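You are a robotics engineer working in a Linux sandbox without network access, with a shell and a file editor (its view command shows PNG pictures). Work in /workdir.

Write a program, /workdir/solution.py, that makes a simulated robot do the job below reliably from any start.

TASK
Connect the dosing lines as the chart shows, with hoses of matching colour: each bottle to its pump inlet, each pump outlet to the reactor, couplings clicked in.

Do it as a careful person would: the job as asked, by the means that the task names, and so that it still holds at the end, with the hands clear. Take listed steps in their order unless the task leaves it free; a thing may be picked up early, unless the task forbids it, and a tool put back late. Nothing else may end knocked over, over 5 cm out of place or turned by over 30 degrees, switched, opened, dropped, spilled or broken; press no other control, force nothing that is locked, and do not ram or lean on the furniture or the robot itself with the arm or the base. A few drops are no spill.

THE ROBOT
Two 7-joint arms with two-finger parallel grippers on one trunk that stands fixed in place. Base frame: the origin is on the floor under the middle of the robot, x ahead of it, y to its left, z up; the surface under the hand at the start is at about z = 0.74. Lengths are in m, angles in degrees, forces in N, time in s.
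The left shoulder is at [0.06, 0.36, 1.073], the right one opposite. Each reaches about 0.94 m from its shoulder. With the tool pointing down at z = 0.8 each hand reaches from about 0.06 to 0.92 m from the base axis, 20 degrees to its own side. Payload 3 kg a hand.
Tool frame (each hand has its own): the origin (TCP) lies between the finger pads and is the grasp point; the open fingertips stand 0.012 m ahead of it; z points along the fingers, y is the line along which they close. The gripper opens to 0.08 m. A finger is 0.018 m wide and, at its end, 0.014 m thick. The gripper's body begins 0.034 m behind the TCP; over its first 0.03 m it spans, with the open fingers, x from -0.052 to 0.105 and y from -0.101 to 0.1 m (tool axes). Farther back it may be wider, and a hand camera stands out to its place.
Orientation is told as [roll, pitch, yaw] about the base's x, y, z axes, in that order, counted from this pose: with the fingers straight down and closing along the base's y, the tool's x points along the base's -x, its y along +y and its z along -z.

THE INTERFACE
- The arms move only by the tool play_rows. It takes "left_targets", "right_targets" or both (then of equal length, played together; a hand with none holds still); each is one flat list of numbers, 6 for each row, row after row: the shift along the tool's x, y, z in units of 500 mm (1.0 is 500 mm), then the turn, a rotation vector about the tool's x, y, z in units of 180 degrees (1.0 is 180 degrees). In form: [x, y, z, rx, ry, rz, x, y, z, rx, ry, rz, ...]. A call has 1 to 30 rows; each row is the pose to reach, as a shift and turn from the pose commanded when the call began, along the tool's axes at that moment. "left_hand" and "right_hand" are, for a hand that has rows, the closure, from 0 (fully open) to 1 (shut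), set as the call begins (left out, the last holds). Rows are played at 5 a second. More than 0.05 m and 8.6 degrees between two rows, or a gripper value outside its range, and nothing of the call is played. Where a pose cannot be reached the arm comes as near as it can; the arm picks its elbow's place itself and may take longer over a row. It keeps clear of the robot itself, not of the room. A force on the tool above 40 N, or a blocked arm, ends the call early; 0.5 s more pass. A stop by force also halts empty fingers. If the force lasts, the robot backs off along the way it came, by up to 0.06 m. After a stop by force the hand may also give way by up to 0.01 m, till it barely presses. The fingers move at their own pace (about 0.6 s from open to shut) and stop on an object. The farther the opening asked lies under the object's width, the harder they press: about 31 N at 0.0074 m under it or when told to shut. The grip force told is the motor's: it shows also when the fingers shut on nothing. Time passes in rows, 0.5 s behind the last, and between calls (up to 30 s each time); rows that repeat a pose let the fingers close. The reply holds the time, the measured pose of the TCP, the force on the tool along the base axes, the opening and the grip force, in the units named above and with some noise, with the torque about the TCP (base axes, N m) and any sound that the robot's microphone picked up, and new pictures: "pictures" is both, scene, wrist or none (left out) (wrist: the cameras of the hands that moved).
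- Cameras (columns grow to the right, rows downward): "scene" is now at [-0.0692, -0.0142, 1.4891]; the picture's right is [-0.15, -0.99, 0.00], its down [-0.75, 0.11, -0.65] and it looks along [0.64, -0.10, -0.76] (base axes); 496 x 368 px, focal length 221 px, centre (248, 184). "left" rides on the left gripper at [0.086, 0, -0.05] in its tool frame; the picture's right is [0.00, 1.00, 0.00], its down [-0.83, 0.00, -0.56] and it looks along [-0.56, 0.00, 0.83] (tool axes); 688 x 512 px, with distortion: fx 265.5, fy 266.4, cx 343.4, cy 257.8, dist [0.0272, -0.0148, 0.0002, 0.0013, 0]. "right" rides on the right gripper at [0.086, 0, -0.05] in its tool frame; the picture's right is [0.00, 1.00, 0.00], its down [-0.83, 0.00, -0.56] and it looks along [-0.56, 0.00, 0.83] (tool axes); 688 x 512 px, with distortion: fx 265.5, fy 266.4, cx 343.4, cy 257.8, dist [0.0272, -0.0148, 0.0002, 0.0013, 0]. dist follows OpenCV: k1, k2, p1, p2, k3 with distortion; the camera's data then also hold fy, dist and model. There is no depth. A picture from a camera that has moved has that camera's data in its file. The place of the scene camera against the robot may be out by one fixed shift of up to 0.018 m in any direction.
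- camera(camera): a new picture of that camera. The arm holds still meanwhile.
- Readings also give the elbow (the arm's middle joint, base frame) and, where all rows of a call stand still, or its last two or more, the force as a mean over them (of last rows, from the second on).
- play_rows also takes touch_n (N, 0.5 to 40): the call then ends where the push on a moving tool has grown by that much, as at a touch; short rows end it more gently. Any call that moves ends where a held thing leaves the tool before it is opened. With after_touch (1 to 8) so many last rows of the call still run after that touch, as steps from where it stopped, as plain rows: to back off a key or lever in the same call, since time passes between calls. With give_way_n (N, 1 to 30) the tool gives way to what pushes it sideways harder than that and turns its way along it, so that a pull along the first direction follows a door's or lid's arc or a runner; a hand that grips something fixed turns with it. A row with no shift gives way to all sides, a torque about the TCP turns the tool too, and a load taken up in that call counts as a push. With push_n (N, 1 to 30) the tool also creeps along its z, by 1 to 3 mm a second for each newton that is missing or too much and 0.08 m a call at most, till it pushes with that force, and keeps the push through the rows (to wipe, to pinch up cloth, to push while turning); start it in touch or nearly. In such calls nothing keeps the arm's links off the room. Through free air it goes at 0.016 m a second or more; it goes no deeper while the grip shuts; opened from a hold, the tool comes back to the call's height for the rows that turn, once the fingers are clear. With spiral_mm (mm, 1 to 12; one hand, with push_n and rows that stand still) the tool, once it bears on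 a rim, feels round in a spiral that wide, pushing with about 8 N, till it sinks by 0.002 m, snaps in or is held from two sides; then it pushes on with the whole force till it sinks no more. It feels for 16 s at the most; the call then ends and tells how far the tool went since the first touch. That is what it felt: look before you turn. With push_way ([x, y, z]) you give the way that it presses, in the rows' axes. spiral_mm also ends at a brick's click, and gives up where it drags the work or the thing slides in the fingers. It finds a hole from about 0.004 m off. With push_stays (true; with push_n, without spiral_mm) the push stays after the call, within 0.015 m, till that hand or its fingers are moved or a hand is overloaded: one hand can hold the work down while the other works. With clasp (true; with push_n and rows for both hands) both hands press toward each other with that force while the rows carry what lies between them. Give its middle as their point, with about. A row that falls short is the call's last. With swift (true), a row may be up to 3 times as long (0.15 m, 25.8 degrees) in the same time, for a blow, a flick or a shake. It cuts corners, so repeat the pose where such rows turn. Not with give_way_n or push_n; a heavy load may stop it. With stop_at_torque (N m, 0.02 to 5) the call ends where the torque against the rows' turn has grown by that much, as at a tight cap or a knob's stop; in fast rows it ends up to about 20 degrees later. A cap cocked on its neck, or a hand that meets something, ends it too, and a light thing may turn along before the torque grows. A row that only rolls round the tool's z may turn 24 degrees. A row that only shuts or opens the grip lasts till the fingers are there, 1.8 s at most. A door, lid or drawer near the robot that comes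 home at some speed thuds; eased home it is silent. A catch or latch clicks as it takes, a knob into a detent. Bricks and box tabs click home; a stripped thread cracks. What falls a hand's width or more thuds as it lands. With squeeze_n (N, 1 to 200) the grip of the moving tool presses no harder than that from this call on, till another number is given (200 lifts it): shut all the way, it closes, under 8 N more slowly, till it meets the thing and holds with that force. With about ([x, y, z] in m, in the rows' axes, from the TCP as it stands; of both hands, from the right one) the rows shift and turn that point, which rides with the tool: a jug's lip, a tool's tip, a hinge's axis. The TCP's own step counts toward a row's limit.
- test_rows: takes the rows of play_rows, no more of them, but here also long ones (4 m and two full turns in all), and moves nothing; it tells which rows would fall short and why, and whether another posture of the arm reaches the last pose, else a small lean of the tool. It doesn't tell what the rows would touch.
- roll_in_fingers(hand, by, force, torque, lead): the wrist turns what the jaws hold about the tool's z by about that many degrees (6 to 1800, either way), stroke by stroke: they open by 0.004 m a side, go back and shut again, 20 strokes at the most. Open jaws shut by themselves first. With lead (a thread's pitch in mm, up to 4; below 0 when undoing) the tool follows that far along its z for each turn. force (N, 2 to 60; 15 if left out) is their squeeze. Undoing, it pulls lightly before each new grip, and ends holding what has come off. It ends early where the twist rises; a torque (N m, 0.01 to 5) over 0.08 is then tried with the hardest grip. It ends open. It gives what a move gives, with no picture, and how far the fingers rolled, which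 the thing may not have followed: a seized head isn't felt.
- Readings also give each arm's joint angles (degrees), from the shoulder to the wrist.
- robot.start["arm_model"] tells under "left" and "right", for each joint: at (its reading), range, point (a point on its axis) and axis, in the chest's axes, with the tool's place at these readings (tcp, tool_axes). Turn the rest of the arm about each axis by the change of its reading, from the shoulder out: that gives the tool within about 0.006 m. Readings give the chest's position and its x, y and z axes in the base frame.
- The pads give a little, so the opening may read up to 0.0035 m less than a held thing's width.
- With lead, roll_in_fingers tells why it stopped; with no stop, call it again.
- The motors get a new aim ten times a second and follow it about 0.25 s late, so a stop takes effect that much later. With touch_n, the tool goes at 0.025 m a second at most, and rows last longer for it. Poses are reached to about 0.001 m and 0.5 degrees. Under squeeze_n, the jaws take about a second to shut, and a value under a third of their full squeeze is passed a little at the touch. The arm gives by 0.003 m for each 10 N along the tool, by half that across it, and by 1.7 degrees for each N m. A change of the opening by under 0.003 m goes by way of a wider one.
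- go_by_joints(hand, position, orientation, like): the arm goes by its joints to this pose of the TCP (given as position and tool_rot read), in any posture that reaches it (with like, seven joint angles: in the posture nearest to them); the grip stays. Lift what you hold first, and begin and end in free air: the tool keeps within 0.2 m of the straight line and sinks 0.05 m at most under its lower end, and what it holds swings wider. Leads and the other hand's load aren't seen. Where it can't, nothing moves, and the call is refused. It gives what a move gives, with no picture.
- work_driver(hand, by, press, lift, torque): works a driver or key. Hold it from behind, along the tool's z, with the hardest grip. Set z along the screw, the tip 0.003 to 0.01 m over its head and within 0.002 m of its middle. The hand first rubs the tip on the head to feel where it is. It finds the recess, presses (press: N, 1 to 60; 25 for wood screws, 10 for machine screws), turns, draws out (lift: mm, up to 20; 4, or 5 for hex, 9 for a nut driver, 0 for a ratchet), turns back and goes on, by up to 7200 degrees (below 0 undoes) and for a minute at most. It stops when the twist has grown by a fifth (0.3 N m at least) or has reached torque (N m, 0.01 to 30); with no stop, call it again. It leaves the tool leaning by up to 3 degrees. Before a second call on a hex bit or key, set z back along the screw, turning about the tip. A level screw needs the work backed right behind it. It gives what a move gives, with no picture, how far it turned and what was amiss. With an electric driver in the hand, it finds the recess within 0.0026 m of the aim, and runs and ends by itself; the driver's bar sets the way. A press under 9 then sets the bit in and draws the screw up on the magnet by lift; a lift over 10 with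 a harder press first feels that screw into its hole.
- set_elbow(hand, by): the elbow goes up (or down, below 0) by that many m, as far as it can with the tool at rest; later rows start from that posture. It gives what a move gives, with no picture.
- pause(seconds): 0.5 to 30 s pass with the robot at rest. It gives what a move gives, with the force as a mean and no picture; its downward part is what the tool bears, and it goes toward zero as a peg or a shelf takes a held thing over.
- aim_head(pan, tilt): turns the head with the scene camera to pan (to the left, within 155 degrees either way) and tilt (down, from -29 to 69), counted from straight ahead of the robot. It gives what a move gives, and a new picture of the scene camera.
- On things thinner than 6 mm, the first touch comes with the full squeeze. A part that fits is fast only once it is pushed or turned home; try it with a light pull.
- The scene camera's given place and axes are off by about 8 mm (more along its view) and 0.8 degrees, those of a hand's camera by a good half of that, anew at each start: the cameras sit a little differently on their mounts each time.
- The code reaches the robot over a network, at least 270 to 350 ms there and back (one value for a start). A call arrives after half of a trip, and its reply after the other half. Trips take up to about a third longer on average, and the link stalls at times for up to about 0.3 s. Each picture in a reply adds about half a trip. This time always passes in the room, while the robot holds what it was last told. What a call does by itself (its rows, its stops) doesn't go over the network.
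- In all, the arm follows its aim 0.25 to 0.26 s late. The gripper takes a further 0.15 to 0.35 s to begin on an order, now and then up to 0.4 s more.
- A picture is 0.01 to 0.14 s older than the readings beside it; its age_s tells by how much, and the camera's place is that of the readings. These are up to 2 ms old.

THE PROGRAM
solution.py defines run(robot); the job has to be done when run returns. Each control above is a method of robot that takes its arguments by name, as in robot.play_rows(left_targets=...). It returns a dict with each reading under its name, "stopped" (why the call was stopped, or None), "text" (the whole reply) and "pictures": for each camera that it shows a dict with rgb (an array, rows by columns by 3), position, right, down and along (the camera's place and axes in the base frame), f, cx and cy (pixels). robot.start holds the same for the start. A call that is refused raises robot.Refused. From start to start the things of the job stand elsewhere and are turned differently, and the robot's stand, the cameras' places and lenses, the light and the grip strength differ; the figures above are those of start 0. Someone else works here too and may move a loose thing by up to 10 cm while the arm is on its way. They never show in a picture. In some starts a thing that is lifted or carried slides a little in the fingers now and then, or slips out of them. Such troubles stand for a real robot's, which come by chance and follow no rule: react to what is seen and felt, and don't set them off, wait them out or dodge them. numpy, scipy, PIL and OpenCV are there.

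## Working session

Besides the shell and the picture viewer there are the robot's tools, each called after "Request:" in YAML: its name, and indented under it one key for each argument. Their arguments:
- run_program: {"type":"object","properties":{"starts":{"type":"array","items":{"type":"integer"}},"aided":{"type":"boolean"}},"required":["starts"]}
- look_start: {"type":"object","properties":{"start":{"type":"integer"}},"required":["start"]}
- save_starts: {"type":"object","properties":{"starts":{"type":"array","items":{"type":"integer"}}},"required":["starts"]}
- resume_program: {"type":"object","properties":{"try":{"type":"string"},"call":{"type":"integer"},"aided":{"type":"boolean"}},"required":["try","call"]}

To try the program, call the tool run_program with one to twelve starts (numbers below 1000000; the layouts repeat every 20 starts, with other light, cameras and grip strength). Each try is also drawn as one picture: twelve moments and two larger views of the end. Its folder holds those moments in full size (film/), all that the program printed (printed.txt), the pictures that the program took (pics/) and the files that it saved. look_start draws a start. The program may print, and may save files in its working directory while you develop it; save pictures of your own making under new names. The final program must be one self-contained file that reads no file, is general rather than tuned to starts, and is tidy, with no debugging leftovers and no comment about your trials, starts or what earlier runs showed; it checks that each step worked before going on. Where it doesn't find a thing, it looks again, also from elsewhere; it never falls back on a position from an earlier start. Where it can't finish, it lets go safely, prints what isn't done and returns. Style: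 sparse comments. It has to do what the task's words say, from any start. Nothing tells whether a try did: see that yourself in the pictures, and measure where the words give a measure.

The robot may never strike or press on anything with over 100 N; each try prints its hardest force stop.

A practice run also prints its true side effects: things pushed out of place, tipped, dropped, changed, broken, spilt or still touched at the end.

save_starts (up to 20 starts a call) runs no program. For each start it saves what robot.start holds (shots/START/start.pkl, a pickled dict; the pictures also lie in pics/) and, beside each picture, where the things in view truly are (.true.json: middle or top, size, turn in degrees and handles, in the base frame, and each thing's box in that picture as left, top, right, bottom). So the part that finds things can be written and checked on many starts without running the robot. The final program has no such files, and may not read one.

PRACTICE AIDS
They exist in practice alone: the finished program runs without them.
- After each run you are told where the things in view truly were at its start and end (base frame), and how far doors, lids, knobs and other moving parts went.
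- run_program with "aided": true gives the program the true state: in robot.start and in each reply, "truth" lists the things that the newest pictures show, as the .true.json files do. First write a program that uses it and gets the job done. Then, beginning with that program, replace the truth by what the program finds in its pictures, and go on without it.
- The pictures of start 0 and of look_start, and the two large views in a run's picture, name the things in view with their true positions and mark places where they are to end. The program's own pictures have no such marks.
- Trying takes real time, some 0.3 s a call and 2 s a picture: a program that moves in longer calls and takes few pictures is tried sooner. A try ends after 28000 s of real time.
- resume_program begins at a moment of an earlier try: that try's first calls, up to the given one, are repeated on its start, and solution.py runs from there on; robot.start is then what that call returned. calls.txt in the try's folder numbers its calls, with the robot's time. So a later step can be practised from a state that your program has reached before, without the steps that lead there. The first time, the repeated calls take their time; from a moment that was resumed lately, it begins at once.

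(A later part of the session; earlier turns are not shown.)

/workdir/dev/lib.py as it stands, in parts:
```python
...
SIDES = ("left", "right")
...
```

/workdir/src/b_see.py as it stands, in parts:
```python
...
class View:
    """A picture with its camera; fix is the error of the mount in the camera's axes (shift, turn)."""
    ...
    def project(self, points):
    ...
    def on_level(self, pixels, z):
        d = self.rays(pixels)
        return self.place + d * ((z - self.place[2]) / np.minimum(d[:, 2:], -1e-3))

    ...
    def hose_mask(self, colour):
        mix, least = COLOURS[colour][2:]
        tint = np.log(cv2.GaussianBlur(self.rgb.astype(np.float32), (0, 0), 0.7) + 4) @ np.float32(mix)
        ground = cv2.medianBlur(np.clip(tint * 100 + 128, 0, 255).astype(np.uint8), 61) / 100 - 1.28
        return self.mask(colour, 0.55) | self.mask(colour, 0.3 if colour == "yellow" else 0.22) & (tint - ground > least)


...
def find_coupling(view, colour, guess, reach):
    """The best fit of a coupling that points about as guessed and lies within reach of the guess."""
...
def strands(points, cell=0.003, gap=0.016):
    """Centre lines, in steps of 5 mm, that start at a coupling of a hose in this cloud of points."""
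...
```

```bash
cd /workdir && cat dev/t8.py dev/t9.py dev/t10.py dev/t14.py dev/t16.py; cat dev/mont.py; ls runs/012_start0 runs/012_start0/film | head -50; ls shots/0 shots/0/pics
```

```text
exec(open('dev/t5.py').read().split("if __name__")[0])
hp = lambda p, az: hold_pose(np.array(p), -Z, azim(az), s=0.025)
pump=[0.541,-0.208]
def dls(a,pose,q,k,w,steps=6):
    q=np.array(q,float)
    for _ in range(steps):
        p,A,points,axes=a.forward(q)
        e=np.concatenate([pose[0]-p,w*Rot.from_matrix(pose[1]@A.T).as_rotvec()])
        J=np.vstack([np.cross(axes,p-points).T,w*axes.T])
        inv=J.T@np.linalg.inv(J@J.T+1e-4*np.eye(6))
        q=np.clip(q+inv@e,a.lo,a.hi)
    return q
for s,sg,cases in (("right",-1,((-0.054,15),(-0.054,35),(0.054,20))),("left",1,((-0.054,10),(0.054,20)))):
    m=lambda a:a if sg>0 else 360-a
    a=arms[s]
    for u,phi in cases:
        q=np.radians([34,-42.8,-10.4,134.4,32.3,63.4,-63.6]); last=a.forward(q)[:2]
        P=np.array([pump[0]+u,pump[1]-sg*0.045,0.8533+0.015]); az=m(180-phi); print(s,u,phi)
        for g in [hp([0.42,P[1]+sg*0.03,1.1],m(120)),hp(P+0.2*Z+0.02*azim(az),az),hp(P+0.06*Z+0.03*azim(az),az),hp(P,az)]:
            for k in range(20): q=dls(a,between(last,g,(k+1)/20),q,0,0.3)
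            last=g; print('   ',np.degrees(q).round())
exec(open('dev/t5.py').read().split("if __name__")[0])
import time
hp = lambda p, az: hold_pose(np.array(p), -Z, azim(az), s=0.025)
def step(a,pose,q,n):
    for _ in range(n):
        p,A,points,axes=a.forward(q)
        e=np.concatenate([pose[0]-p,0.3*Rot.from_matrix(pose[1]@A.T).as_rotvec()])
        J=np.vstack([np.cross(axes,p-points).T,0.3*axes.T])
        dq=J.T@np.linalg.solve(J@J.T+1e-4*np.eye(6),e)
        q=q+dq*min(1,0.3/max(np.abs(dq).max(),1e-9))
    return q,np.linalg.norm(e)
def swivel(a,q,sg):
    p,A,pts,ax=a.forward(q); S,E,W=pts[1],pts[3],pts[4]
    d=unit(W-S); upv=unit(Z-d*d[2]); side=np.cross(upv,d)*sg
    return np.degrees(np.arctan2((E-S)@side,(E-S)@upv))
def sim(a,q,path):
    q,e=step(a,path[0],q,12); q0=q; m=a.margin(q); qs=[q]
    for f,g in zip(path,path[1:]):
        n=int(max(np.linalg.norm(g[0]-f[0])/0.025,angle(g[1],f[1])/6))+1
        for k in range(n):
            q,e=step(a,between(f,g,(k+1)/n),q,2); m=min(m,a.margin(q),40-4000*max(e-0.004,0))
        qs.append(q)
    return m,qs
if __name__=='__main__':
  a=arms['right']; sg=-1
  for pump in ([0.535,-0.21],[0.535,-0.09],[0.535,0.025],[0.535,0.21],[0.65,-0.14],[0.65,0.14]):
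    o=np.array(pump+[0.8533]); xt=np.clip(o[0]-0.19,0.40,0.48)
    for u,phis in ((0.054,(20,28)),(0,(25,38)),(-0.054,(40,52))):
      for phi in phis:
        Pp=o+[u,0.045,0]; az=180+phi; row=''
        path=[hp([xt,0.05,1.05],255),hp([o[0]-0.14,Pp[1]+0.05,1.03],252),hp([o[0]-0.11,Pp[1]+0.03,0.92],243),hp(Pp+0.045*Z+0.035*azim(az),az),hp(Pp+0.02*Z,az),hp(Pp,az),hp(Pp+0.05*Z+0.05*azim(az),az)]
        for q3 in (-50,-25,0,25,50):
            q=np.radians([50-0.85*q3,-12,q3,142,68,18,-85])
            if q3: 
                pass
            m,qs=sim(a,q,path)
            d=np.degrees(qs[-2])
            row+=' | %3d(sw %3d>%3d q5 %4d)'%(m,swivel(a,qs[0],sg),swivel(a,qs[-2],sg),d[4])
        print(pump,'%6.3f'%u,phi,row,flush=True)
src=open('dev/t9.py').read(); exec(src[:src.rindex("if __name__")])
TH=44
hp = lambda p, az: hold_pose(np.array(p), -Z, azim(az), theta=TH, s=0.025)
a=arms['right']; sg=-1
def paths(o,Pp,az,var):
    xt=np.clip(o[0]-0.19,0.40,0.48)
    y1,az1,z2,y2,az2,u2=var
    return [hp([xt,0.05,1.05],255),hp([o[0]-0.14,max(Pp[1]+0.05,y1),1.0],az1),hp([o[0]+u2,Pp[1]+y2,z2],az2),hp(Pp+0.045*Z+0.035*azim(az),az),hp(Pp+0.02*Z,az),hp(Pp,az),hp(Pp+0.05*Z+0.05*azim(az),az)]
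for var in [(-9,252,0.92,0.03,243,-0.11),(-0.03,260,0.91,0.03,255,-0.11),(0.0,265,0.91,0.05,255,-0.12)]:
  print(var)
  for pump in ([0.535,-0.21],[0.535,-0.15],[0.535,-0.09],[0.535,-0.03],[0.535,0.025],[0.6,-0.1]):
    o=np.array(pump+[0.8533])
    for u,phi in ((0.054,25),(0,36),(-0.054,50)):
        Pp=o+[u,0.045,0]; az=180+phi; row=''
        path=paths(o,Pp,az,var)
        for q3 in (-70,-55,-40,-25,-10,5):
            q=np.radians([50-0.85*q3,-12,q3,142,68,18,-85])
            m,qs=sim(a,q,path)
            d=np.degrees(qs[-2])
            row+=' | %4d(%3d %4d)'%(m,swivel(a,qs[-2],sg),d[4])
        print(pump,'%6.3f'%u,phi,row,flush=True)
src=open('dev/t11.py').read(); exec(src[:src.index('for i0,s,colour')])
for i0,s,colour,near in ((5,'left','blue',[.46,-.05,1.05]),(11,'right','blue',[.46,.05,1.05]),(26,'left','yellow',[.46,-.05,1.05]),(32,'right','yellow',[.46,.05,1.05]),(47,'right','yellow',[.46,.05,1.05]),(53,'left','yellow',[.46,-.05,1.05])):
    near=np.array(near); pose=(near,DOWN); print(s,colour)
    for i in range(i0,i0+4):
        r=log[i]; v=View(r['pictures'][s],fix[s]); t0=time.time()
        bl=blobs(v,colour,pose[0]+0.013*Z,0.08)
        if not bl: print('none'); continue
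        if i==i0+3:
            A=rpy(*r[s+'_tool_rot']); c=pose[1][:,2]; y=A[:,1]; c=unit(c-y*(c@y))
            pose,q=fit_coupling([v],colour,(pose[0],np.column_stack([np.cross(y,c),y,c])),0.005,(2,2,2))
        else:
            pose,q=max((fit_coupling([v],colour,(bl[0]-0.0135*Z,rot(Z,a)@DOWN),0.01,(2,2,10)) for a in (0,15,30)),key=lambda k:k[1])
        T=truth(r,colour,near); c=pose[1][:,2]
        print('  ',i,len(bl),'err',((pose[0]-0.006*c-T[0])*1000).round(1),'tilt %.1f'%np.degrees(np.arccos(-c[2])),c[:2],T[1:],'roll %.0f'%((np.degrees(np.arctan2(pose[1][1,0],pose[1][0,0]))-T[2]+22.5)%45-22.5), 'q %.2f'%q,'t %.2f'%(time.time()-t0))
for f in ('a_geo','b_see'): exec(open('src/%s.py'%f).read())
import pickle,time,itertools
np.set_printoptions(linewidth=220,suppress=True,precision=2)
log=pickle.load(open('runs/006_start0/log.pkl','rb'))
S=[(c,View(p,np.zeros(6))) for r in log for c,p in r['pictures'].items() if c!='scene']
S=[(c,v,find_bores(v)) for c,v in S]
print([(c,len(b)) for c,v,b in S])
def run(idx):
    for c,v,b in S: v.mount(np.zeros(6))
    t=time.time(); ports,fix=adjust([S[i] for i in idx])
    ports.sort(key=lambda p:(p[0],p[1][1]))
    pt=np.array([0,0.022,0.095])
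    return np.array([p[1] for p in ports]),np.array([fix[s][:3]+np.cross(fix[s][3:],pt) for s in SIDES]),time.time()-t
P0,F0,t=run(range(len(S))); print(len(P0),F0*1000,t)
Ls=[i for i in range(2,len(S)) if S[i][0]=='left']; Rs=[i for i in range(2,len(S)) if S[i][0]=='right']
for sub in list(itertools.combinations(range(5),4))+list(itertools.combinations(range(5),3)):
    P,F,t=run([Ls[k] for k in sub]+[Rs[k] for k in sub])
    print(sub,len(P),((P-P0).mean(0)*1000) if len(P)==12 else None,((F-F0)*1000).ravel())
import sys
from PIL import Image, ImageDraw
# usage: mont.py out cols scale file[:x0,y0,x1,y1] ...
out,cols,sc=sys.argv[1],int(sys.argv[2]),float(sys.argv[3])
ims=[]
for f in sys.argv[4:]:
    n,_,c=f.partition(':')
    im=Image.open(n).convert('RGB')
    if c: im=im.crop(tuple(map(int,c.split(','))))
    im=im.resize((int(im.width*sc),int(im.height*sc)),Image.BICUBIC)
    ImageDraw.Draw(im).text((3,3),n.split('/')[-1],fill=(255,0,255))
    ims.append(im)
w=max(i.width for i in ims);h=max(i.height for i in ims)
W=Image.new('RGB',(w*cols,h*((len(ims)+cols-1)//cols)))
for k,i in enumerate(ims): W.paste(i,((k%cols)*w,(k//cols)*h))
W.save(out)
runs/012_start0:
calls.txt
film
film.png
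log.pkl
pics
printed.txt
solution.py

runs/012_start0/film:
00_88s.png
01_119s.png
02_136s.png
03_162s.png
04_184s.png
05_225s.png
06_246s.png
07_283s.png
08_310s.png
09_347s.png
10_367s.png
11_402s.png
shots/0:
pics
start.pkl

shots/0/pics:
000_left.json
000_left.png
000_left.true.json
000_right.json
000_right.png
000_right.true.json
000_scene.json
000_scene.png
000_scene.true.json
```

View /workdir/start0/pics/000_scene.png

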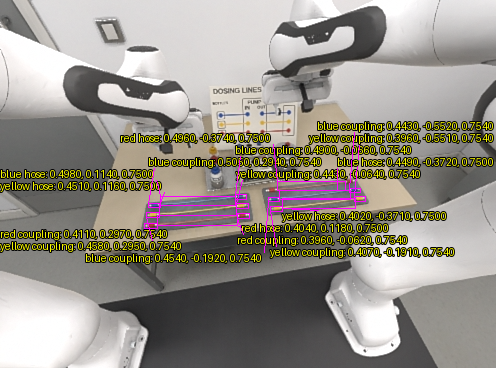

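View /workdir/runs/012_start0/film.png

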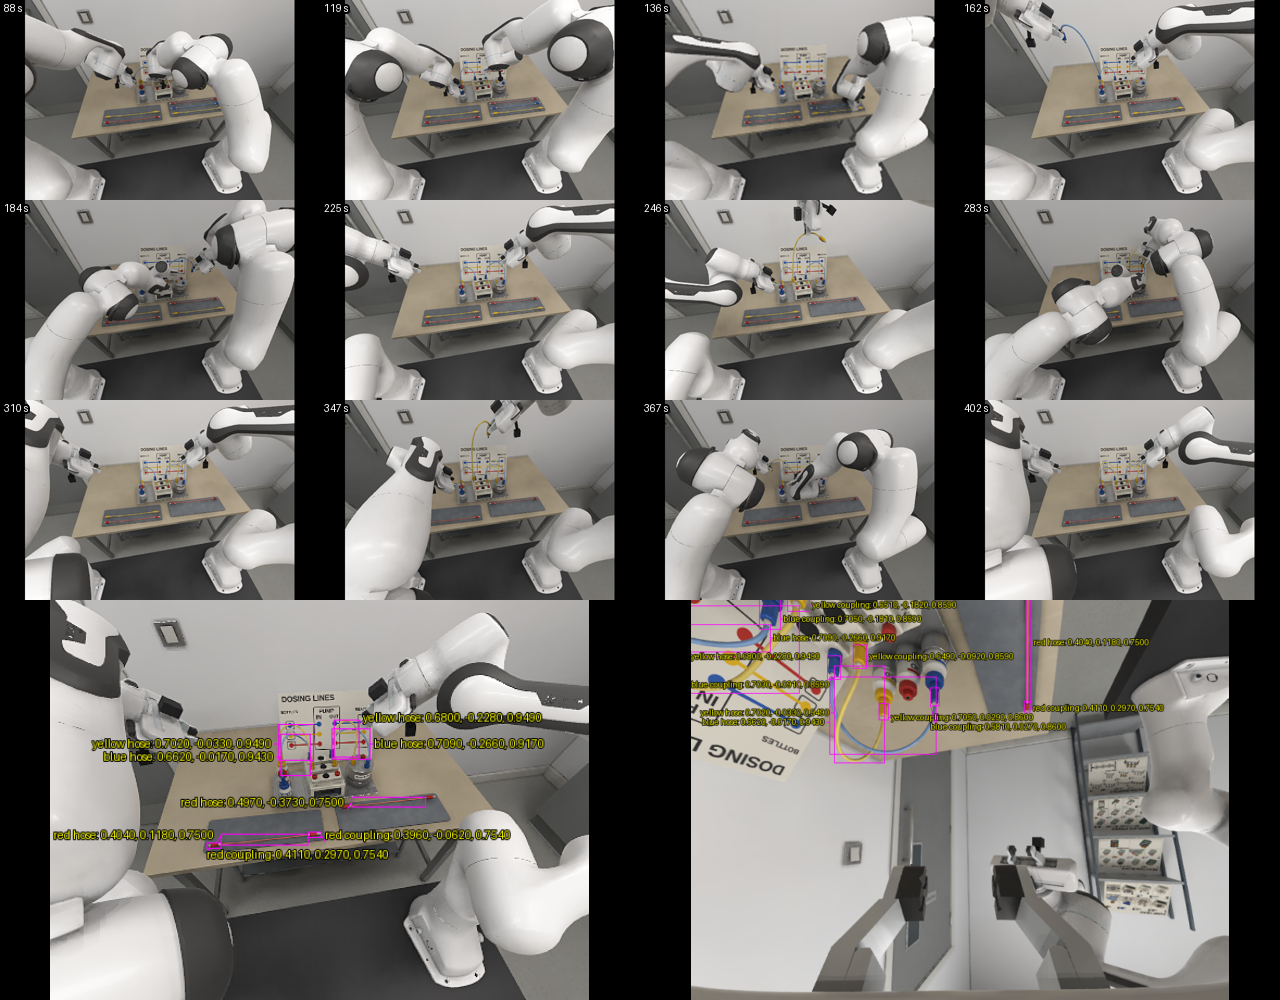

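```bash
cd /workdir && cat dev/t11.py dev/t5.py | head -80; ls dev/x | head -80; python3 - <<'E'
import pickle,json
s=pickle.load(open('shots/0/start.pkl','rb'))
print(s.keys())
print(json.dumps(s['arm_model']['left'])[:1500])
print(open('shots/0/pics/000_scene.true.json').read()[:2500])
E
```

```text
for f in ('lib','vis','cfit'): exec(open('dev/%s.py'%f).read())
import time
np.set_printoptions(linewidth=200,suppress=True,precision=4)
fix=dict(zip(SIDES,pickle.load(open('dev/cal0.pkl','rb'))[0]))
log=pickle.load(open('runs/012_start0/log.pkl','rb'))
def truth(r,colour,near):
    t=min([t for t in r['truth'] if t['name']==colour+' coupling'],key=lambda t:np.linalg.norm(np.array(t['centre'])-near))
    return np.array(t['centre']),t.get('tilt'),t['yaw']
DOWN=np.diag([1.,-1,-1])
for i0,s,colour,near in ((5,'left','blue',[.46,-.05,1.05]),(11,'right','blue',[.46,.05,1.05]),(26,'left','yellow',[.46,-.05,1.05]),(32,'right','yellow',[.46,.05,1.05]),(47,'right','yellow',[.46,.05,1.05]),(53,'left','yellow',[.46,-.05,1.05])):
    near=np.array(near); pose=(near,DOWN); print(s,colour)
    for i in range(i0,i0+4):
        r=log[i]; v=View(r['pictures'][s],fix[s]); t0=time.time()
        bl=blobs(v,colour,pose[0]+0.013*Z,0.08)
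        if not bl: print('none'); continue
        p,blob=bl[0]; e=outline(v,blob)
        if i==i0+3:
            A=rpy(*r[s+'_tool_rot']); c=pose[1][:,2]; y=A[:,1]; c=unit(c-y*(c@y))
            pose,q=fit_coupling([(v,e)],(pose[0],np.column_stack([np.cross(y,c),y,c])),0.005,(2,3,2))
        else:
            pose,q=fit_coupling([(v,e)],(p-0.013*Z,DOWN),0.01,(3,3,0.01))
        T=truth(r,colour,near); c=pose[1][:,2]
        print('  ',i,len(bl),'err',(pose[0]-0.007*c-T[0])*1000,'tilt %.1f'%np.degrees(np.arccos(-c[2])),c[:2],T[1:], 'q %.2f'%q,'t %.2f'%(time.time()-t0))
exec(open('dev/lib.py').read()); exec(open('dev/kin.py').read())
np.set_printoptions(linewidth=200,suppress=True)
st=pickle.load(open('shots/0/start.pkl','rb'))
arms={s:Arm(st['arm_model'][s],np.array(st['chest position'])) for s in SIDES}
L,C,lay=pickle.load(open('dev/layouts.pkl','rb'))
names=['in_r','out_r','b_r','re_r','re_y','in_y','b_b','re_b','out_y','b_y','out_b','in_b']
P=dict(zip(names,L))
def follow(a,poses,q,pull):
    last=a.forward(q)[:2]; worst=0;m=99
    for g in poses:
        n=int(max(np.linalg.norm(g[0]-last[0])/0.04,angle(g[1],last[1])/8))+1
        for k in range(n):
            q,e=a.solve(between(last,g,(k+1)/n),q,pull,5); worst=max(worst,e); m=min(m,a.margin(q))
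        last=g
    return q,worst,m
if __name__=='__main__':
  for li in (0,7,12):
    x=lay[li][0]; o=np.array([x[0],x[1],0.8533]); print('layout',li,o)
    for n,s,az in [('out_b','left',160),('out_b','left',104),('out_y','left',160),('out_r','left',160),('out_r','left',130),('in_b','right',197),('in_y','right',200),('in_r','right',200),('in_r','right',230),('b_b','left',100),('b_y','left',100),('re_b','right',260),('re_y','right',305),('re_r','right',270)]:
        a=arms[s]; sg=1 if s=='left' else -1
        for pull in (0,0.5):
            q,e=a.solve((np.array([0.5,0.2*sg,1.1]),R0),a.q0,0.5)
            t=hold_pose(np.array([o[0]-0.18,o[1]+0.05*sg,0.95]),-Z,azim(180-60*sg),s=0.025)
            g=hold_pose(o+P[n],-Z,azim(az),s=0.025)
            q,e0,m0=follow(a,[t],q,0.5); qt=q
            q,e,m=follow(a,[up(t,0.12),up(g,0.2),g],q,pull)
            print(' %-6s %-5s %3d'%(n,s,az) if not pull else '',np.degrees(q).round().astype(int),'e %.3f m %2.0f'%(e,m),end='\n' if pull else ' |')
    print('  transfer',np.degrees(qt).round(),e0,m0)
000_left.png
000_scene.png
001_left.png
001_right.png
001_scene.png
002_scene.png
003_left.png
003_right.png
004_scene.png
005_left.png
006_left.png
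007_left.png
008_left.png
009_scene.png
010_scene.png
011_right.png
012_right.png
013_right.png
014_right.png
015_left.png
015_right.png
015_scene.png
016_left.png
016_scene.png
017_left.png
017_scene.png
018_left.png
019_right.png
019_scene.png
020_right.png
020_scene.png
021_right.png
022_left.png
022_right.png
022_scene.png
023_scene.png
024_left.png
024_right.png
025_scene.png
026_left.png
027_left.png
028_left.png
029_left.png
030_scene.png
031_scene.png
032_right.png
033_right.png
034_right.png
035_right.png
036_left.png
036_right.png
036_scene.png
037_left.png
037_scene.png
038_left.png
038_scene.png
039_left.png
040_right.png
040_scene.png
041_right.png
041_scene.png
042_right.png
043_left.png
043_right.png
043_scene.png
044_scene.png
045_left.png
045_right.png
046_scene.png
047_right.png
048_right.png
049_right.png
050_right.png
051_scene.png
052_scene.png
053_left.png
054_left.png
055_left.png
056_left.png
057_left.png
dict_keys(['stopped', 'text', 'clock', 'left_position', 'left_tool_rot', 'left_contact_force', 'left_moment', 'left_finger_gap', 'left_grasp_force', 'left_joint angles', 'left_elbow', 'right_position', 'right_tool_rot', 'right_contact_force', 'right_moment', 'right_finger_gap', 'right_grasp_force', 'right_joint angles', 'right_elbow', 'chest position', 'chest axes', 'head pan, tilt', 'pictures', 'arm_model'])
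{"at": [20.53, -3.7, 5.21, 129.03, 0.41, 54.66, 25.5], "range": [[-164.0, 164.0], [-99.0, 99.0], [-164.0, 164.0], [6.0, 174.0], [-164.0, 164.0], [-33.0, 179.0], [-209.0, 119.0]], "point": [[0.06, 0.36, 0.0], [0.06, 0.36, 0.0], [0.0409, 0.3672, 0.3153], [0.115, 0.3314, 0.3206], [0.4406, 0.1755, 0.1658], [0.4406, 0.1755, 0.1658], [0.52, 0.1376, 0.0588]], "axis": [[0.0, 0.0, -1.0], [0.3508, 0.9365, 0.0], [0.0605, -0.0227, -0.9979], [0.4342, 0.9008, 0.0059], [-0.7363, 0.3511, 0.5785], [0.4305, 0.9026, 0.0], [0.0001, -0.0001, 1.0]], "slides": [false, false, false, false, false, false, false], "tcp": [0.52, 0.1376, -0.0412], "tool_axes": [[-1.0, 0.0, 0.0001], [0.0, 1.0, 0.0001], [-0.0001, 0.0001, -1.0]]}
{"time_s": 0.0, "things": [{"name": "red hose", "centre": [0.404, 0.118, 0.75], "corners": [[0.397, -0.037, 0.754], [0.397, -0.037, 0.754], [0.41, 0.272, 0.754], [0.41, 0.272, 0.754]], "top_z": 0.754, "box": [157, 215, 237, 225]}, {"name": "red coupling", "centre": [0.411, 0.297, 0.754], "size": [0.016, 0.016, 0.04], "yaw": 132.0, "tilt": 90, "foot_top_z": [0.746, 0.762], "box": [144, 223, 157, 228]}, {"name": "red coupling", "centre": [0.396, -0.062, 0.754], "size": [0.016, 0.016, 0.04], "yaw": 130.0, "tilt": 90, "foot_top_z": [0.746, 0.762], "box": [237, 213, 249, 218]}, {"name": "yellow hose", "centre": [0.451, 0.116, 0.75], "corners": [[0.444, -0.039, 0.754], [0.444, -0.039, 0.754], [0.457, 0.27, 0.754], [0.457, 0.27, 0.754]], "top_z": 0.754, "box": [159, 205, 236, 215]}, {"name": "yellow coupling", "centre": [0.458, 0.295, 0.754], "size": [0.016, 0.016, 0.04], "yaw": 132.0, "tilt": 90, "foot_top_z": [0.746, 0.762], "box": [146, 212, 159, 217]}, {"name": "yellow coupling", "centre": [0.443, -0.064, 0.754], "size": [0.016, 0.016, 0.04], "yaw": 130.0, "tilt": 90, "foot_top_z":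 [0.746, 0.762], "box": [236, 203, 248, 208]}, {"name": "blue hose", "centre": [0.498, 0.114, 0.75], "corners": [[0.491, -0.041, 0.754], [0.491, -0.041, 0.754], [0.504, 0.269, 0.754], [0.504, 0.269, 0.754]], "top_z": 0.754, "box": [160, 196, 235, 205]}, {"name": "blue coupling", "centre": [0.505, 0.294, 0.754], "size": [0.016, 0.016, 0.04], "yaw": 132.0, "tilt": 90, "foot_top_z": [0.746, 0.762], "box": [148, 203, 160, 207]}, {"name": "blue coupling", "centre": [0.49, -0.066, 0.754], "size": [0.016, 0.016, 0.04], "yaw": 130.0, "tilt": 90, "foot_top_z": [0.746, 0.762], "box": [235, 194, 246, 199]}, {"name": "yellow hose", "centre": [0.402, -0.371, 0.75], "corners": [[0.397, -0.526, 0.754], [0.397, -0.526, 0.754], [0.406, -0.216, 0.754], [0.406, -0.216, 0.754]], "top_z": 0.754, "box": [282, 198, 355, 208]}, {"name": "yellow coupling", "centre": [0.407, -0.191, 0.754], "size": [0.016, 0.016, 0.04], "yaw": 133.0, "tilt": 90, "foot_top_z": [0.746, 0.762], "box": [270, 206, 282, 211]}, {"name": "yellow coupling", "centre": [0.396, -0.551, 0.754], "size": [0.016, 0.016, 0.04], "yaw": 131.0, "tilt": 90, "foot_top_z": [0.746, 0.762], "box": [354, 196, 365, 201]}, {"name": "blue hose", "centre": [0.449, -0.372, 0.75], "corners": [[0.444, -0.527, 0.754], [0.444, -0.527, 0.754], [0.453, -0.217, 0.754], [0.453, -0.217, 0.754]], "top_z": 0.754, "box": [279, 190, 350, 199]}, {"name": "blue coupling
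```

```bash
cd /workdir && cat > dev/t17.py <<'E'
for f in ('a_geo','b_see'): exec(open('src/%s.py'%f).read())
import pickle,time
np.set_printoptions(linewidth=220,suppress=True,precision=4)
fix=dict(zip(SIDES,pickle.load(open('dev/cal0.pkl','rb'))[0]))
log=pickle.load(open('runs/012_start0/log.pkl','rb'))
def truth(r,colour,near):
    t=min([t for t in r['truth'] if t['name']==colour+' coupling'],key=lambda t:np.linalg.norm(np.array(t['centre'])-near))
    return np.array(t['centre']),t.get('tilt'),t['yaw']
DOWN=np.diag([1.,-1,-1])
for i0,s,colour,near in ((5,'left','blue',[.46,-.05,1.05]),(11,'right','blue',[.46,.05,1.05]),(26,'left','yellow',[.46,-.05,1.05]),(32,'right','yellow',[.46,.05,1.05]),(47,'right','yellow',[.46,.05,1.05]),(53,'left','yellow',[.46,-.05,1.05])):
    near=np.array(near); pose=(near,DOWN); print(s,colour)
    for i in range(i0,i0+4):
        r=log[i]; v=View(r['pictures'][s],fix[s]); t0=time.time()
        pose,q=find_coupling(v,colour,(pose[0],DOWN),0.08 if i==i0 else 0.015)
        T=truth(r,colour,near); c=pose[1][:,2]
        print('  ',i,'err',((pose[0]-0.006*c-T[0])*1000).round(1),'tilt %.1f'%np.degrees(np.arccos(-c[2])),c[:2],T[1:], 'q %.2f'%q,'t %.2f'%(time.time()-t0))
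E
python3 dev/t17.py
cat > dev/t18.py <<'E'
for f in ('a_geo','b_see'): exec(open('src/%s.py'%f).read())
import pickle,time,json
np.set_printoptions(linewidth=220,suppress=True,precision=3)
ims=[]
for n in range(20):
    st=pickle.load(open('shots/%d/start.pkl'%n,'rb'))
    for s in SIDES:
        v=View(st['pictures'][s],np.zeros(6)); tr=json.load(open('shots/%d/pics/000_%s.true.json'%(n,s)))['things']
        im=v.rgb.copy(); row=''
        for c,col in zip(COLOURS,((255,0,255),(0,255,0),(0,255,255))):
            t0=time.time()
            m=v.hose_mask(c); pts=v.on_level(np.argwhere(m)[:,::-1],0.752)
            pts=pts[(np.linalg.norm(pts-v.place,axis=1)<0.8)]
            L=strands(pts)
            im[m]=np.array(col)//2
            for l in L:
                px=v.project(l).astype(np.int32); cv2.polylines(im,[px],False,col,1); cv2.circle(im,tuple(px[0].tolist()),5,col,1)
                cs=[np.array(t['centre']) for t in tr if t['name']==c+' coupling']
                e=min([np.linalg.norm(k[:2]-l[2,:2]) for k in cs]+[9])
                row+=' %s %.2f/%.3f'%(c[0],len(l)*0.005,e)
        print(n,s,row); ims.append(im)
W=np.vstack([np.hstack(ims[k:k+4]) for k in range(0,16,4)])
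cv2.imwrite('dev/a.png',cv2.resize(W[...,::-1],None,fx=0.7,fy=0.7,interpolation=cv2.INTER_AREA))
E
python3 dev/t18.py
```

```text
left blue
   5 err [ 0.6 -1.6 -0.5] tilt 1.4 [ 0.0034 -0.0238] (0, -85.0) q 0.95 t 0.15
   6 err [ 0.1 -0.6 -0.6] tilt 0.2 [ 0.0022 -0.0026] (0, -85.0) q 0.93 t 0.20
   7 err [-0.2  1.7  0.1] tilt 1.2 [ 0.0033 -0.0207] (0, -85.0) q 0.91 t 0.21
   8 err [-0.2  1.8 -0.1] tilt 0.5 [-0.0072 -0.0032] (0, -85.0) q 0.66 t 0.22
right blue
   11 err [ 0.  -0.2 -0.1] tilt 0.4 [-0.0052 -0.005 ] (1, -81.0) q 0.99 t 0.09
   12 err [-0.  -0.4 -0.2] tilt 0.5 [-0.0014  0.0092] (1, -81.0) q 0.96 t 0.20
   13 err [ 0.8  0.3 -0.2] tilt 1.3 [-0.0036  0.0217] (1, -82.0) q 0.89 t 0.21
   14 err [-0.2 -1.  -0.7] tilt 0.9 [-0.0153 -0.0021] (2, -81.0) q 0.58 t 0.25
left yellow
   26 err [ 1.2 -1.4  0.1] tilt 2.4 [-0.0151  0.0385] (1, -84.0) q 0.95 t 0.18
   27 err [ 1.1 -0.5 -0.1] tilt 0.4 [-0.0007  0.0065] (1, -85.0) q 0.96 t 0.16
   28 err [-0.3  1.6 -0.8] tilt 0.5 [-0.0067 -0.0058] (1, -85.0) q 0.81 t 0.20
   29 err [-0.   1.2  0.2] tilt 1.8 [-0.0317  0.0036] (1, -85.0) q 0.78 t 0.20
right yellow
   32 err [ 0.3 -1.  -0.2] tilt 1.5 [-0.0247 -0.0082] (3, -87.0) q 0.97 t 0.18
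   33 err [ 0.3 -0.2 -0. ] tilt 1.2 [-0.008   0.0198] (3, -87.0) q 0.97 t 0.22
   34 err [ 0.7 -0.1 -0.3] tilt 1.3 [-0.014   0.0185] (2, -87.0) q 0.95 t 0.21
   35 err [ 0.1  0.5 -0.2] tilt 3.3 [0.0043 0.0582] (3, -87.0) q 0.83 t 0.21
right yellow
   47 err [0.8 1.1 0.4] tilt 0.3 [-0.0022 -0.0041] (1, -97.0) q 0.96 t 0.16
   48 err [1.3 0.5 0.2] tilt 0.8 [ 0.0038 -0.0138] (1, -96.0) q 0.94 t 0.16
   49 err [ 1.2 -0.1  0.4] tilt 0.7 [0.0078 0.0085] (1, -96.0) q 0.95 t 0.20
   50 err [0.6 0.7 0.3] tilt 2.0 [0.0174 0.03  ] (0, -96.0) q 0.82 t 0.21
left yellow
   53 err [ 0.5  1.7 -0.7] tilt 1.1 [-0.019   0.0037] (3, -93.0) q 0.95 t 0.22
   54 err [ 0.3  1.4 -0.5] tilt 1.7 [-0.0076 -0.0294] (3, -93.0) q 0.96 t 0.20
   55 err [-0.6  2.1 -0.5] tilt 1.7 [-0.0149 -0.026 ] (3, -93.0) q 0.97 t 0.22
   56 err [-0.5  1.3 -0.4] tilt 2.0 [-0.0099 -0.033 ] (3, -93.0) q 0.82 t 0.21
0 left  r 0.39/0.008 r 0.39/0.005 y 0.39/0.008 y 0.39/0.006 b 0.39/0.007 b 0.39/0.007
0 right  r 0.26/0.001 r 0.39/0.172 r 0.39/0.509 r 0.18/0.531 r 0.18/0.582 r 0.18/0.532 r 0.18/0.510 y 0.39/0.001 y 0.39/0.006 y 0.29/0.002 y 0.21/0.566 y 0.21/0.596 y 0.17/0.540 b 0.39/0.002 b 0.39/0.007 b 0.33/0.002 b 0.24/0.628 b 0.24/0.650
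1 left  y 0.40/0.011 y 0.40/0.008 b 0.39/0.008 b 0.39/0.007
1 right  r 0.18/0.370 r 0.18/0.388 r 0.19/0.466 r 0.19/0.384 y 0.21/0.521 y 0.21/0.482 y 0.22/0.545 b 0.24/0.566 b 0.24/0.522
2 left  r 0.19/0.468 r 0.19/0.472 r 0.20/0.555 r 0.20/0.474 y 0.22/0.498 y 0.22/0.487 y 0.24/0.502 b 0.15/0.563
2 right  r 0.19/0.457 r 0.19/0.462 r 0.18/0.507 r 0.18/0.461 y 0.23/0.474 y 0.23/0.465 y 0.21/0.525 y 0.21/0.477 b 0.27/0.512 b 0.27/0.498 b 0.26/0.556 b 0.26/0.524
3 left  r 0.14/0.506 r 0.20/0.492 r 0.20/0.503 b 0.39/0.004 b 0.39/0.003
3 right  r 0.32/0.009 r 0.39/0.480 r 0.39/0.134 r 0.18/0.490 r 0.18/0.532 r 0.18/0.525 r 0.18/0.485 y 0.39/0.002 y 0.39/0.004 y 0.35/0.008 y 0.14/0.517 b 0.39/0.003 b 0.39/0.005 b 0.39/0.010 b 0.39/0.006 b 0.24/0.641
4 left  r 0.14/0.531 r 0.20/0.514 r 0.20/0.528 y 0.39/0.007 y 0.39/0.008 b 0.39/0.008 b 0.39/0.007
4 right  r 0.39/0.470 r 0.39/0.142 r 0.19/0.529 r 0.19/0.558 r 0.20/0.515 y 0.22/0.575 y 0.22/0.606 b 0.39/0.003 b 0.39/0.005 b 0.24/0.006 b 0.26/0.659 b 0.26/0.691
5 left  r 0.18/0.514 r 0.18/0.474 r 0.17/0.535 y 0.21/0.553 y 0.21/0.489 b 0.38/0.008 b 0.38/0.011 b 0.23/0.593 b 0.23/0.526
5 right  r 0.18/0.484 r 0.18/0.482 r 0.18/0.583 r 0.18/0.505 y 0.21/0.493 y 0.21/0.510 y 0.21/0.577 y 0.21/0.519 b 0.24/0.524 b 0.24/0.542 b 0.24/0.614 b 0.24/0.546
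6 left  r 0.20/0.480 r 0.20/0.532 r 0.18/0.518 r 0.18/0.482 y 0.22/0.501 y 0.22/0.534 y 0.21/0.530 y 0.21/0.508 b 0.24/0.565 b 0.24/0.557
6 right  r 0.39/0.148 r 0.39/0.478 r 0.18/0.496 r 0.18/0.510 r 0.18/0.556 r 0.18/0.498 y 0.21/0.520 y 0.21/0.529 y 0.21/0.576 y 0.21/0.523 b 0.25/0.008 b 0.24/0.570 b 0.24/0.570
7 left  r 0.19/0.517 r 0.19/0.473 r 0.20/0.658 r 0.20/0.546 y 0.21/0.550 y 0.21/0.488 y 0.21/0.576 y 0.21/0.583 b 0.26/0.615 b 0.26/0.518
7 right  r 0.17/0.005 r 0.39/0.470 r 0.39/0.133 r 0.18/0.519 r 0.18/0.521 r 0.18/0.631 r 0.18/0.554 y 0.39/0.009 y 0.39/0.008 y 0.20/0.005 y 0.21/0.649 y 0.21/0.586 b 0.39/0.010 b 0.39/0.005 b 0.23/0.004
8 left  r 0.38/0.003 r 0.38/0.002 r 0.29/0.001 r 0.29/0.097 y 0.22/0.009 y 0.38/0.001 y 0.38/0.002 b 0.26/0.006 b 0.38/0.002 b 0.38/0.002
8 right  r 0.29/0.010 r 0.20/0.375 r 0.20/0.438 r 0.19/0.420 r 0.19/0.383 y 0.23/0.498 y 0.23/0.539 y 0.22/0.602 y 0.22/0.532 b 0.26/0.653 b 0.26/0.586
9 left  r 0.20/0.511 r 0.20/0.479 r 0.15/0.524 y 0.22/0.496 b 0.24/0.587 b 0.24/0.527
9 right  r 0.39/0.142 r 0.39/0.472 r 0.19/0.504 r 0.19/0.526 r 0.19/0.597 r 0.19/0.531 y 0.14/0.542 y 0.21/0.644 y 0.21/0.563 b 0.21/0.004 b 0.26/0.706 b 0.26/0.644
10 left  r 0.21/0.476 r 0.21/0.535 r 0.19/0.520 r 0.19/0.483 y 0.24/0.531 y 0.22/0.541 y 0.22/0.515 b 0.26/0.583 b 0.26/0.572
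10 right  r 0.39/0.468 r 0.39/0.130 r 0.18/0.483 r 0.18/0.498 r 0.18/0.545 r 0.18/0.490 y 0.21/0.515 y 0.21/0.518 y 0.21/0.511 b 0.24/0.006 b 0.24/0.565 b 0.24/0.561
11 left  r 0.19/0.487 r 0.19/0.515 r 0.18/0.551 r 0.18/0.501 y 0.21/0.511 y 0.21/0.561 y 0.20/0.574 y 0.20/0.529 b 0.38/0.007 b 0.38/0.012 b 0.21/0.622 b 0.21/0.573
11 right  r 0.39/0.130 r 0.39/0.480 r 0.20/0.520 r 0.20/0.504 y 0.18/0.003 y 0.23/0.547 b 0.21/0.003 b 0.27/0.613
12 left  r 0.18/0.446 r 0.18/0.463 y 0.21/0.458 y 0.21/0.500 b 0.24/0.493 b 0.24/0.561
12 right  r 0.18/0.458 r 0.18/0.517 r 0.18/0.466 r 0.18/0.443 y 0.21/0.473 y 0.21/0.525 y 0.21/0.494 y 0.21/0.455 b 0.24/0.503 b 0.24/0.550 b 0.24/0.531 b 0.24/0.482
13 left  r 0.19/0.500 r 0.19/0.454 y 0.22/0.466 b 0.14/0.501
13 right  r 0.18/0.457 r 0.18/0.451 r 0.18/0.478 r 0.18/0.557 y 0.21/0.459 y 0.21/0.462 y 0.21/0.518 y 0.21/0.481 b 0.24/0.471 b 0.24/0.498 b 0.24/0.502 b 0.24/0.531
14 left  r 0.40/0.010 r 0.40/0.014 r 0.23/0.153 r 0.20/0.530 r 0.20/0.587 r 0.19/0.572 r 0.19/0.540 y 0.15/0.014 y 0.40/0.009 y 0.40/0.011 y 0.22/0.644 y 0.22/0.607 b 0.16/0.132 b 0.16/0.071 b 0.19/0.013
14 right  r 0.19/0.505 r 0.19/0.507 r 0.20/0.509 y 0.23/0.524 y 0.16/0.540
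15 left  r 0.18/0.463 r 0.18/0.447 r 0.16/0.475 y 0.21/0.498 y 0.21/0.457 b 0.24/0.559 b 0.24/0.489
15 right  r 0.20/0.459 r 0.20/0.490 r 0.20/0.531 r 0.20/0.476 y 0.24/0.482 y 0.24/0.499 y 0.23/0.559 y 0.23/0.502 b 0.28/0.535 b 0.28/0.543 b 0.26/0.613 b 0.26/0.540
16 left  r 0.20/0.537 r 0.20/0.502 r 0.20/0.653 r 0.20/0.554 y 0.14/0.530 b 0.39/0.002 b 0.39/0.003 b 0.16/0.590
16 right  r 0.39/0.151 r 0.39/0.470 r 0.20/0.632 r 0.20/0.557 y 0.21/0.007 y 0.23/0.615 b 0.39/0.008 b 0.39/0.005 b 0.25/0.009
17 left  r 0.39/0.010 r 0.39/0.011 r 0.20/0.542 r 0.20/0.501 y 0.39/0.009 y 0.39/0.013 b 0.39/0.007 b 0.39/0.011
17 right  r 0.29/0.004 r 0.39/0.150 r 0.39/0.485 r 0.18/0.530 r 0.18/0.537 r 0.18/0.616 r 0.18/0.545 y 0.39/0.005 y 0.39/0.007 y 0.32/0.004 y 0.21/0.669 y 0.21/0.588 b 0.39/0.007 b 0.39/0.006 b 0.35/0.006
18 left  r 0.17/0.504 r 0.20/0.481 r 0.20/0.494 b 0.39/0.007
18 right  r 0.38/0.149 r 0.38/0.470 r 0.18/0.486 r 0.18/0.521 r 0.19/0.478 y 0.18/0.011 y 0.21/0.518 y 0.21/0.553 y 0.21/0.552 y 0.21/0.504 b 0.38/0.011 b 0.38/0.012 b 0.21/0.011 b 0.24/0.570 b 0.24/0.592
19 left  r 0.18/0.527 r 0.19/0.541 r 0.19/0.531 y 0.39/0.009 y 0.39/0.007 y 0.21/0.570 y 0.21/0.578 b 0.40/0.009 b 0.40/0.007
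19 right  r 0.29/0.002 r 0.39/0.157 r 0.39/0.493 r 0.18/0.530 r 0.18/0.559 y 0.39/0.001 y 0.39/0.006 y 0.32/0.003 y 0.21/0.573 y 0.21/0.611 b 0.39/0.001 b 0.39/0.001 b 0.35/0.004 b 0.23/0.654
```

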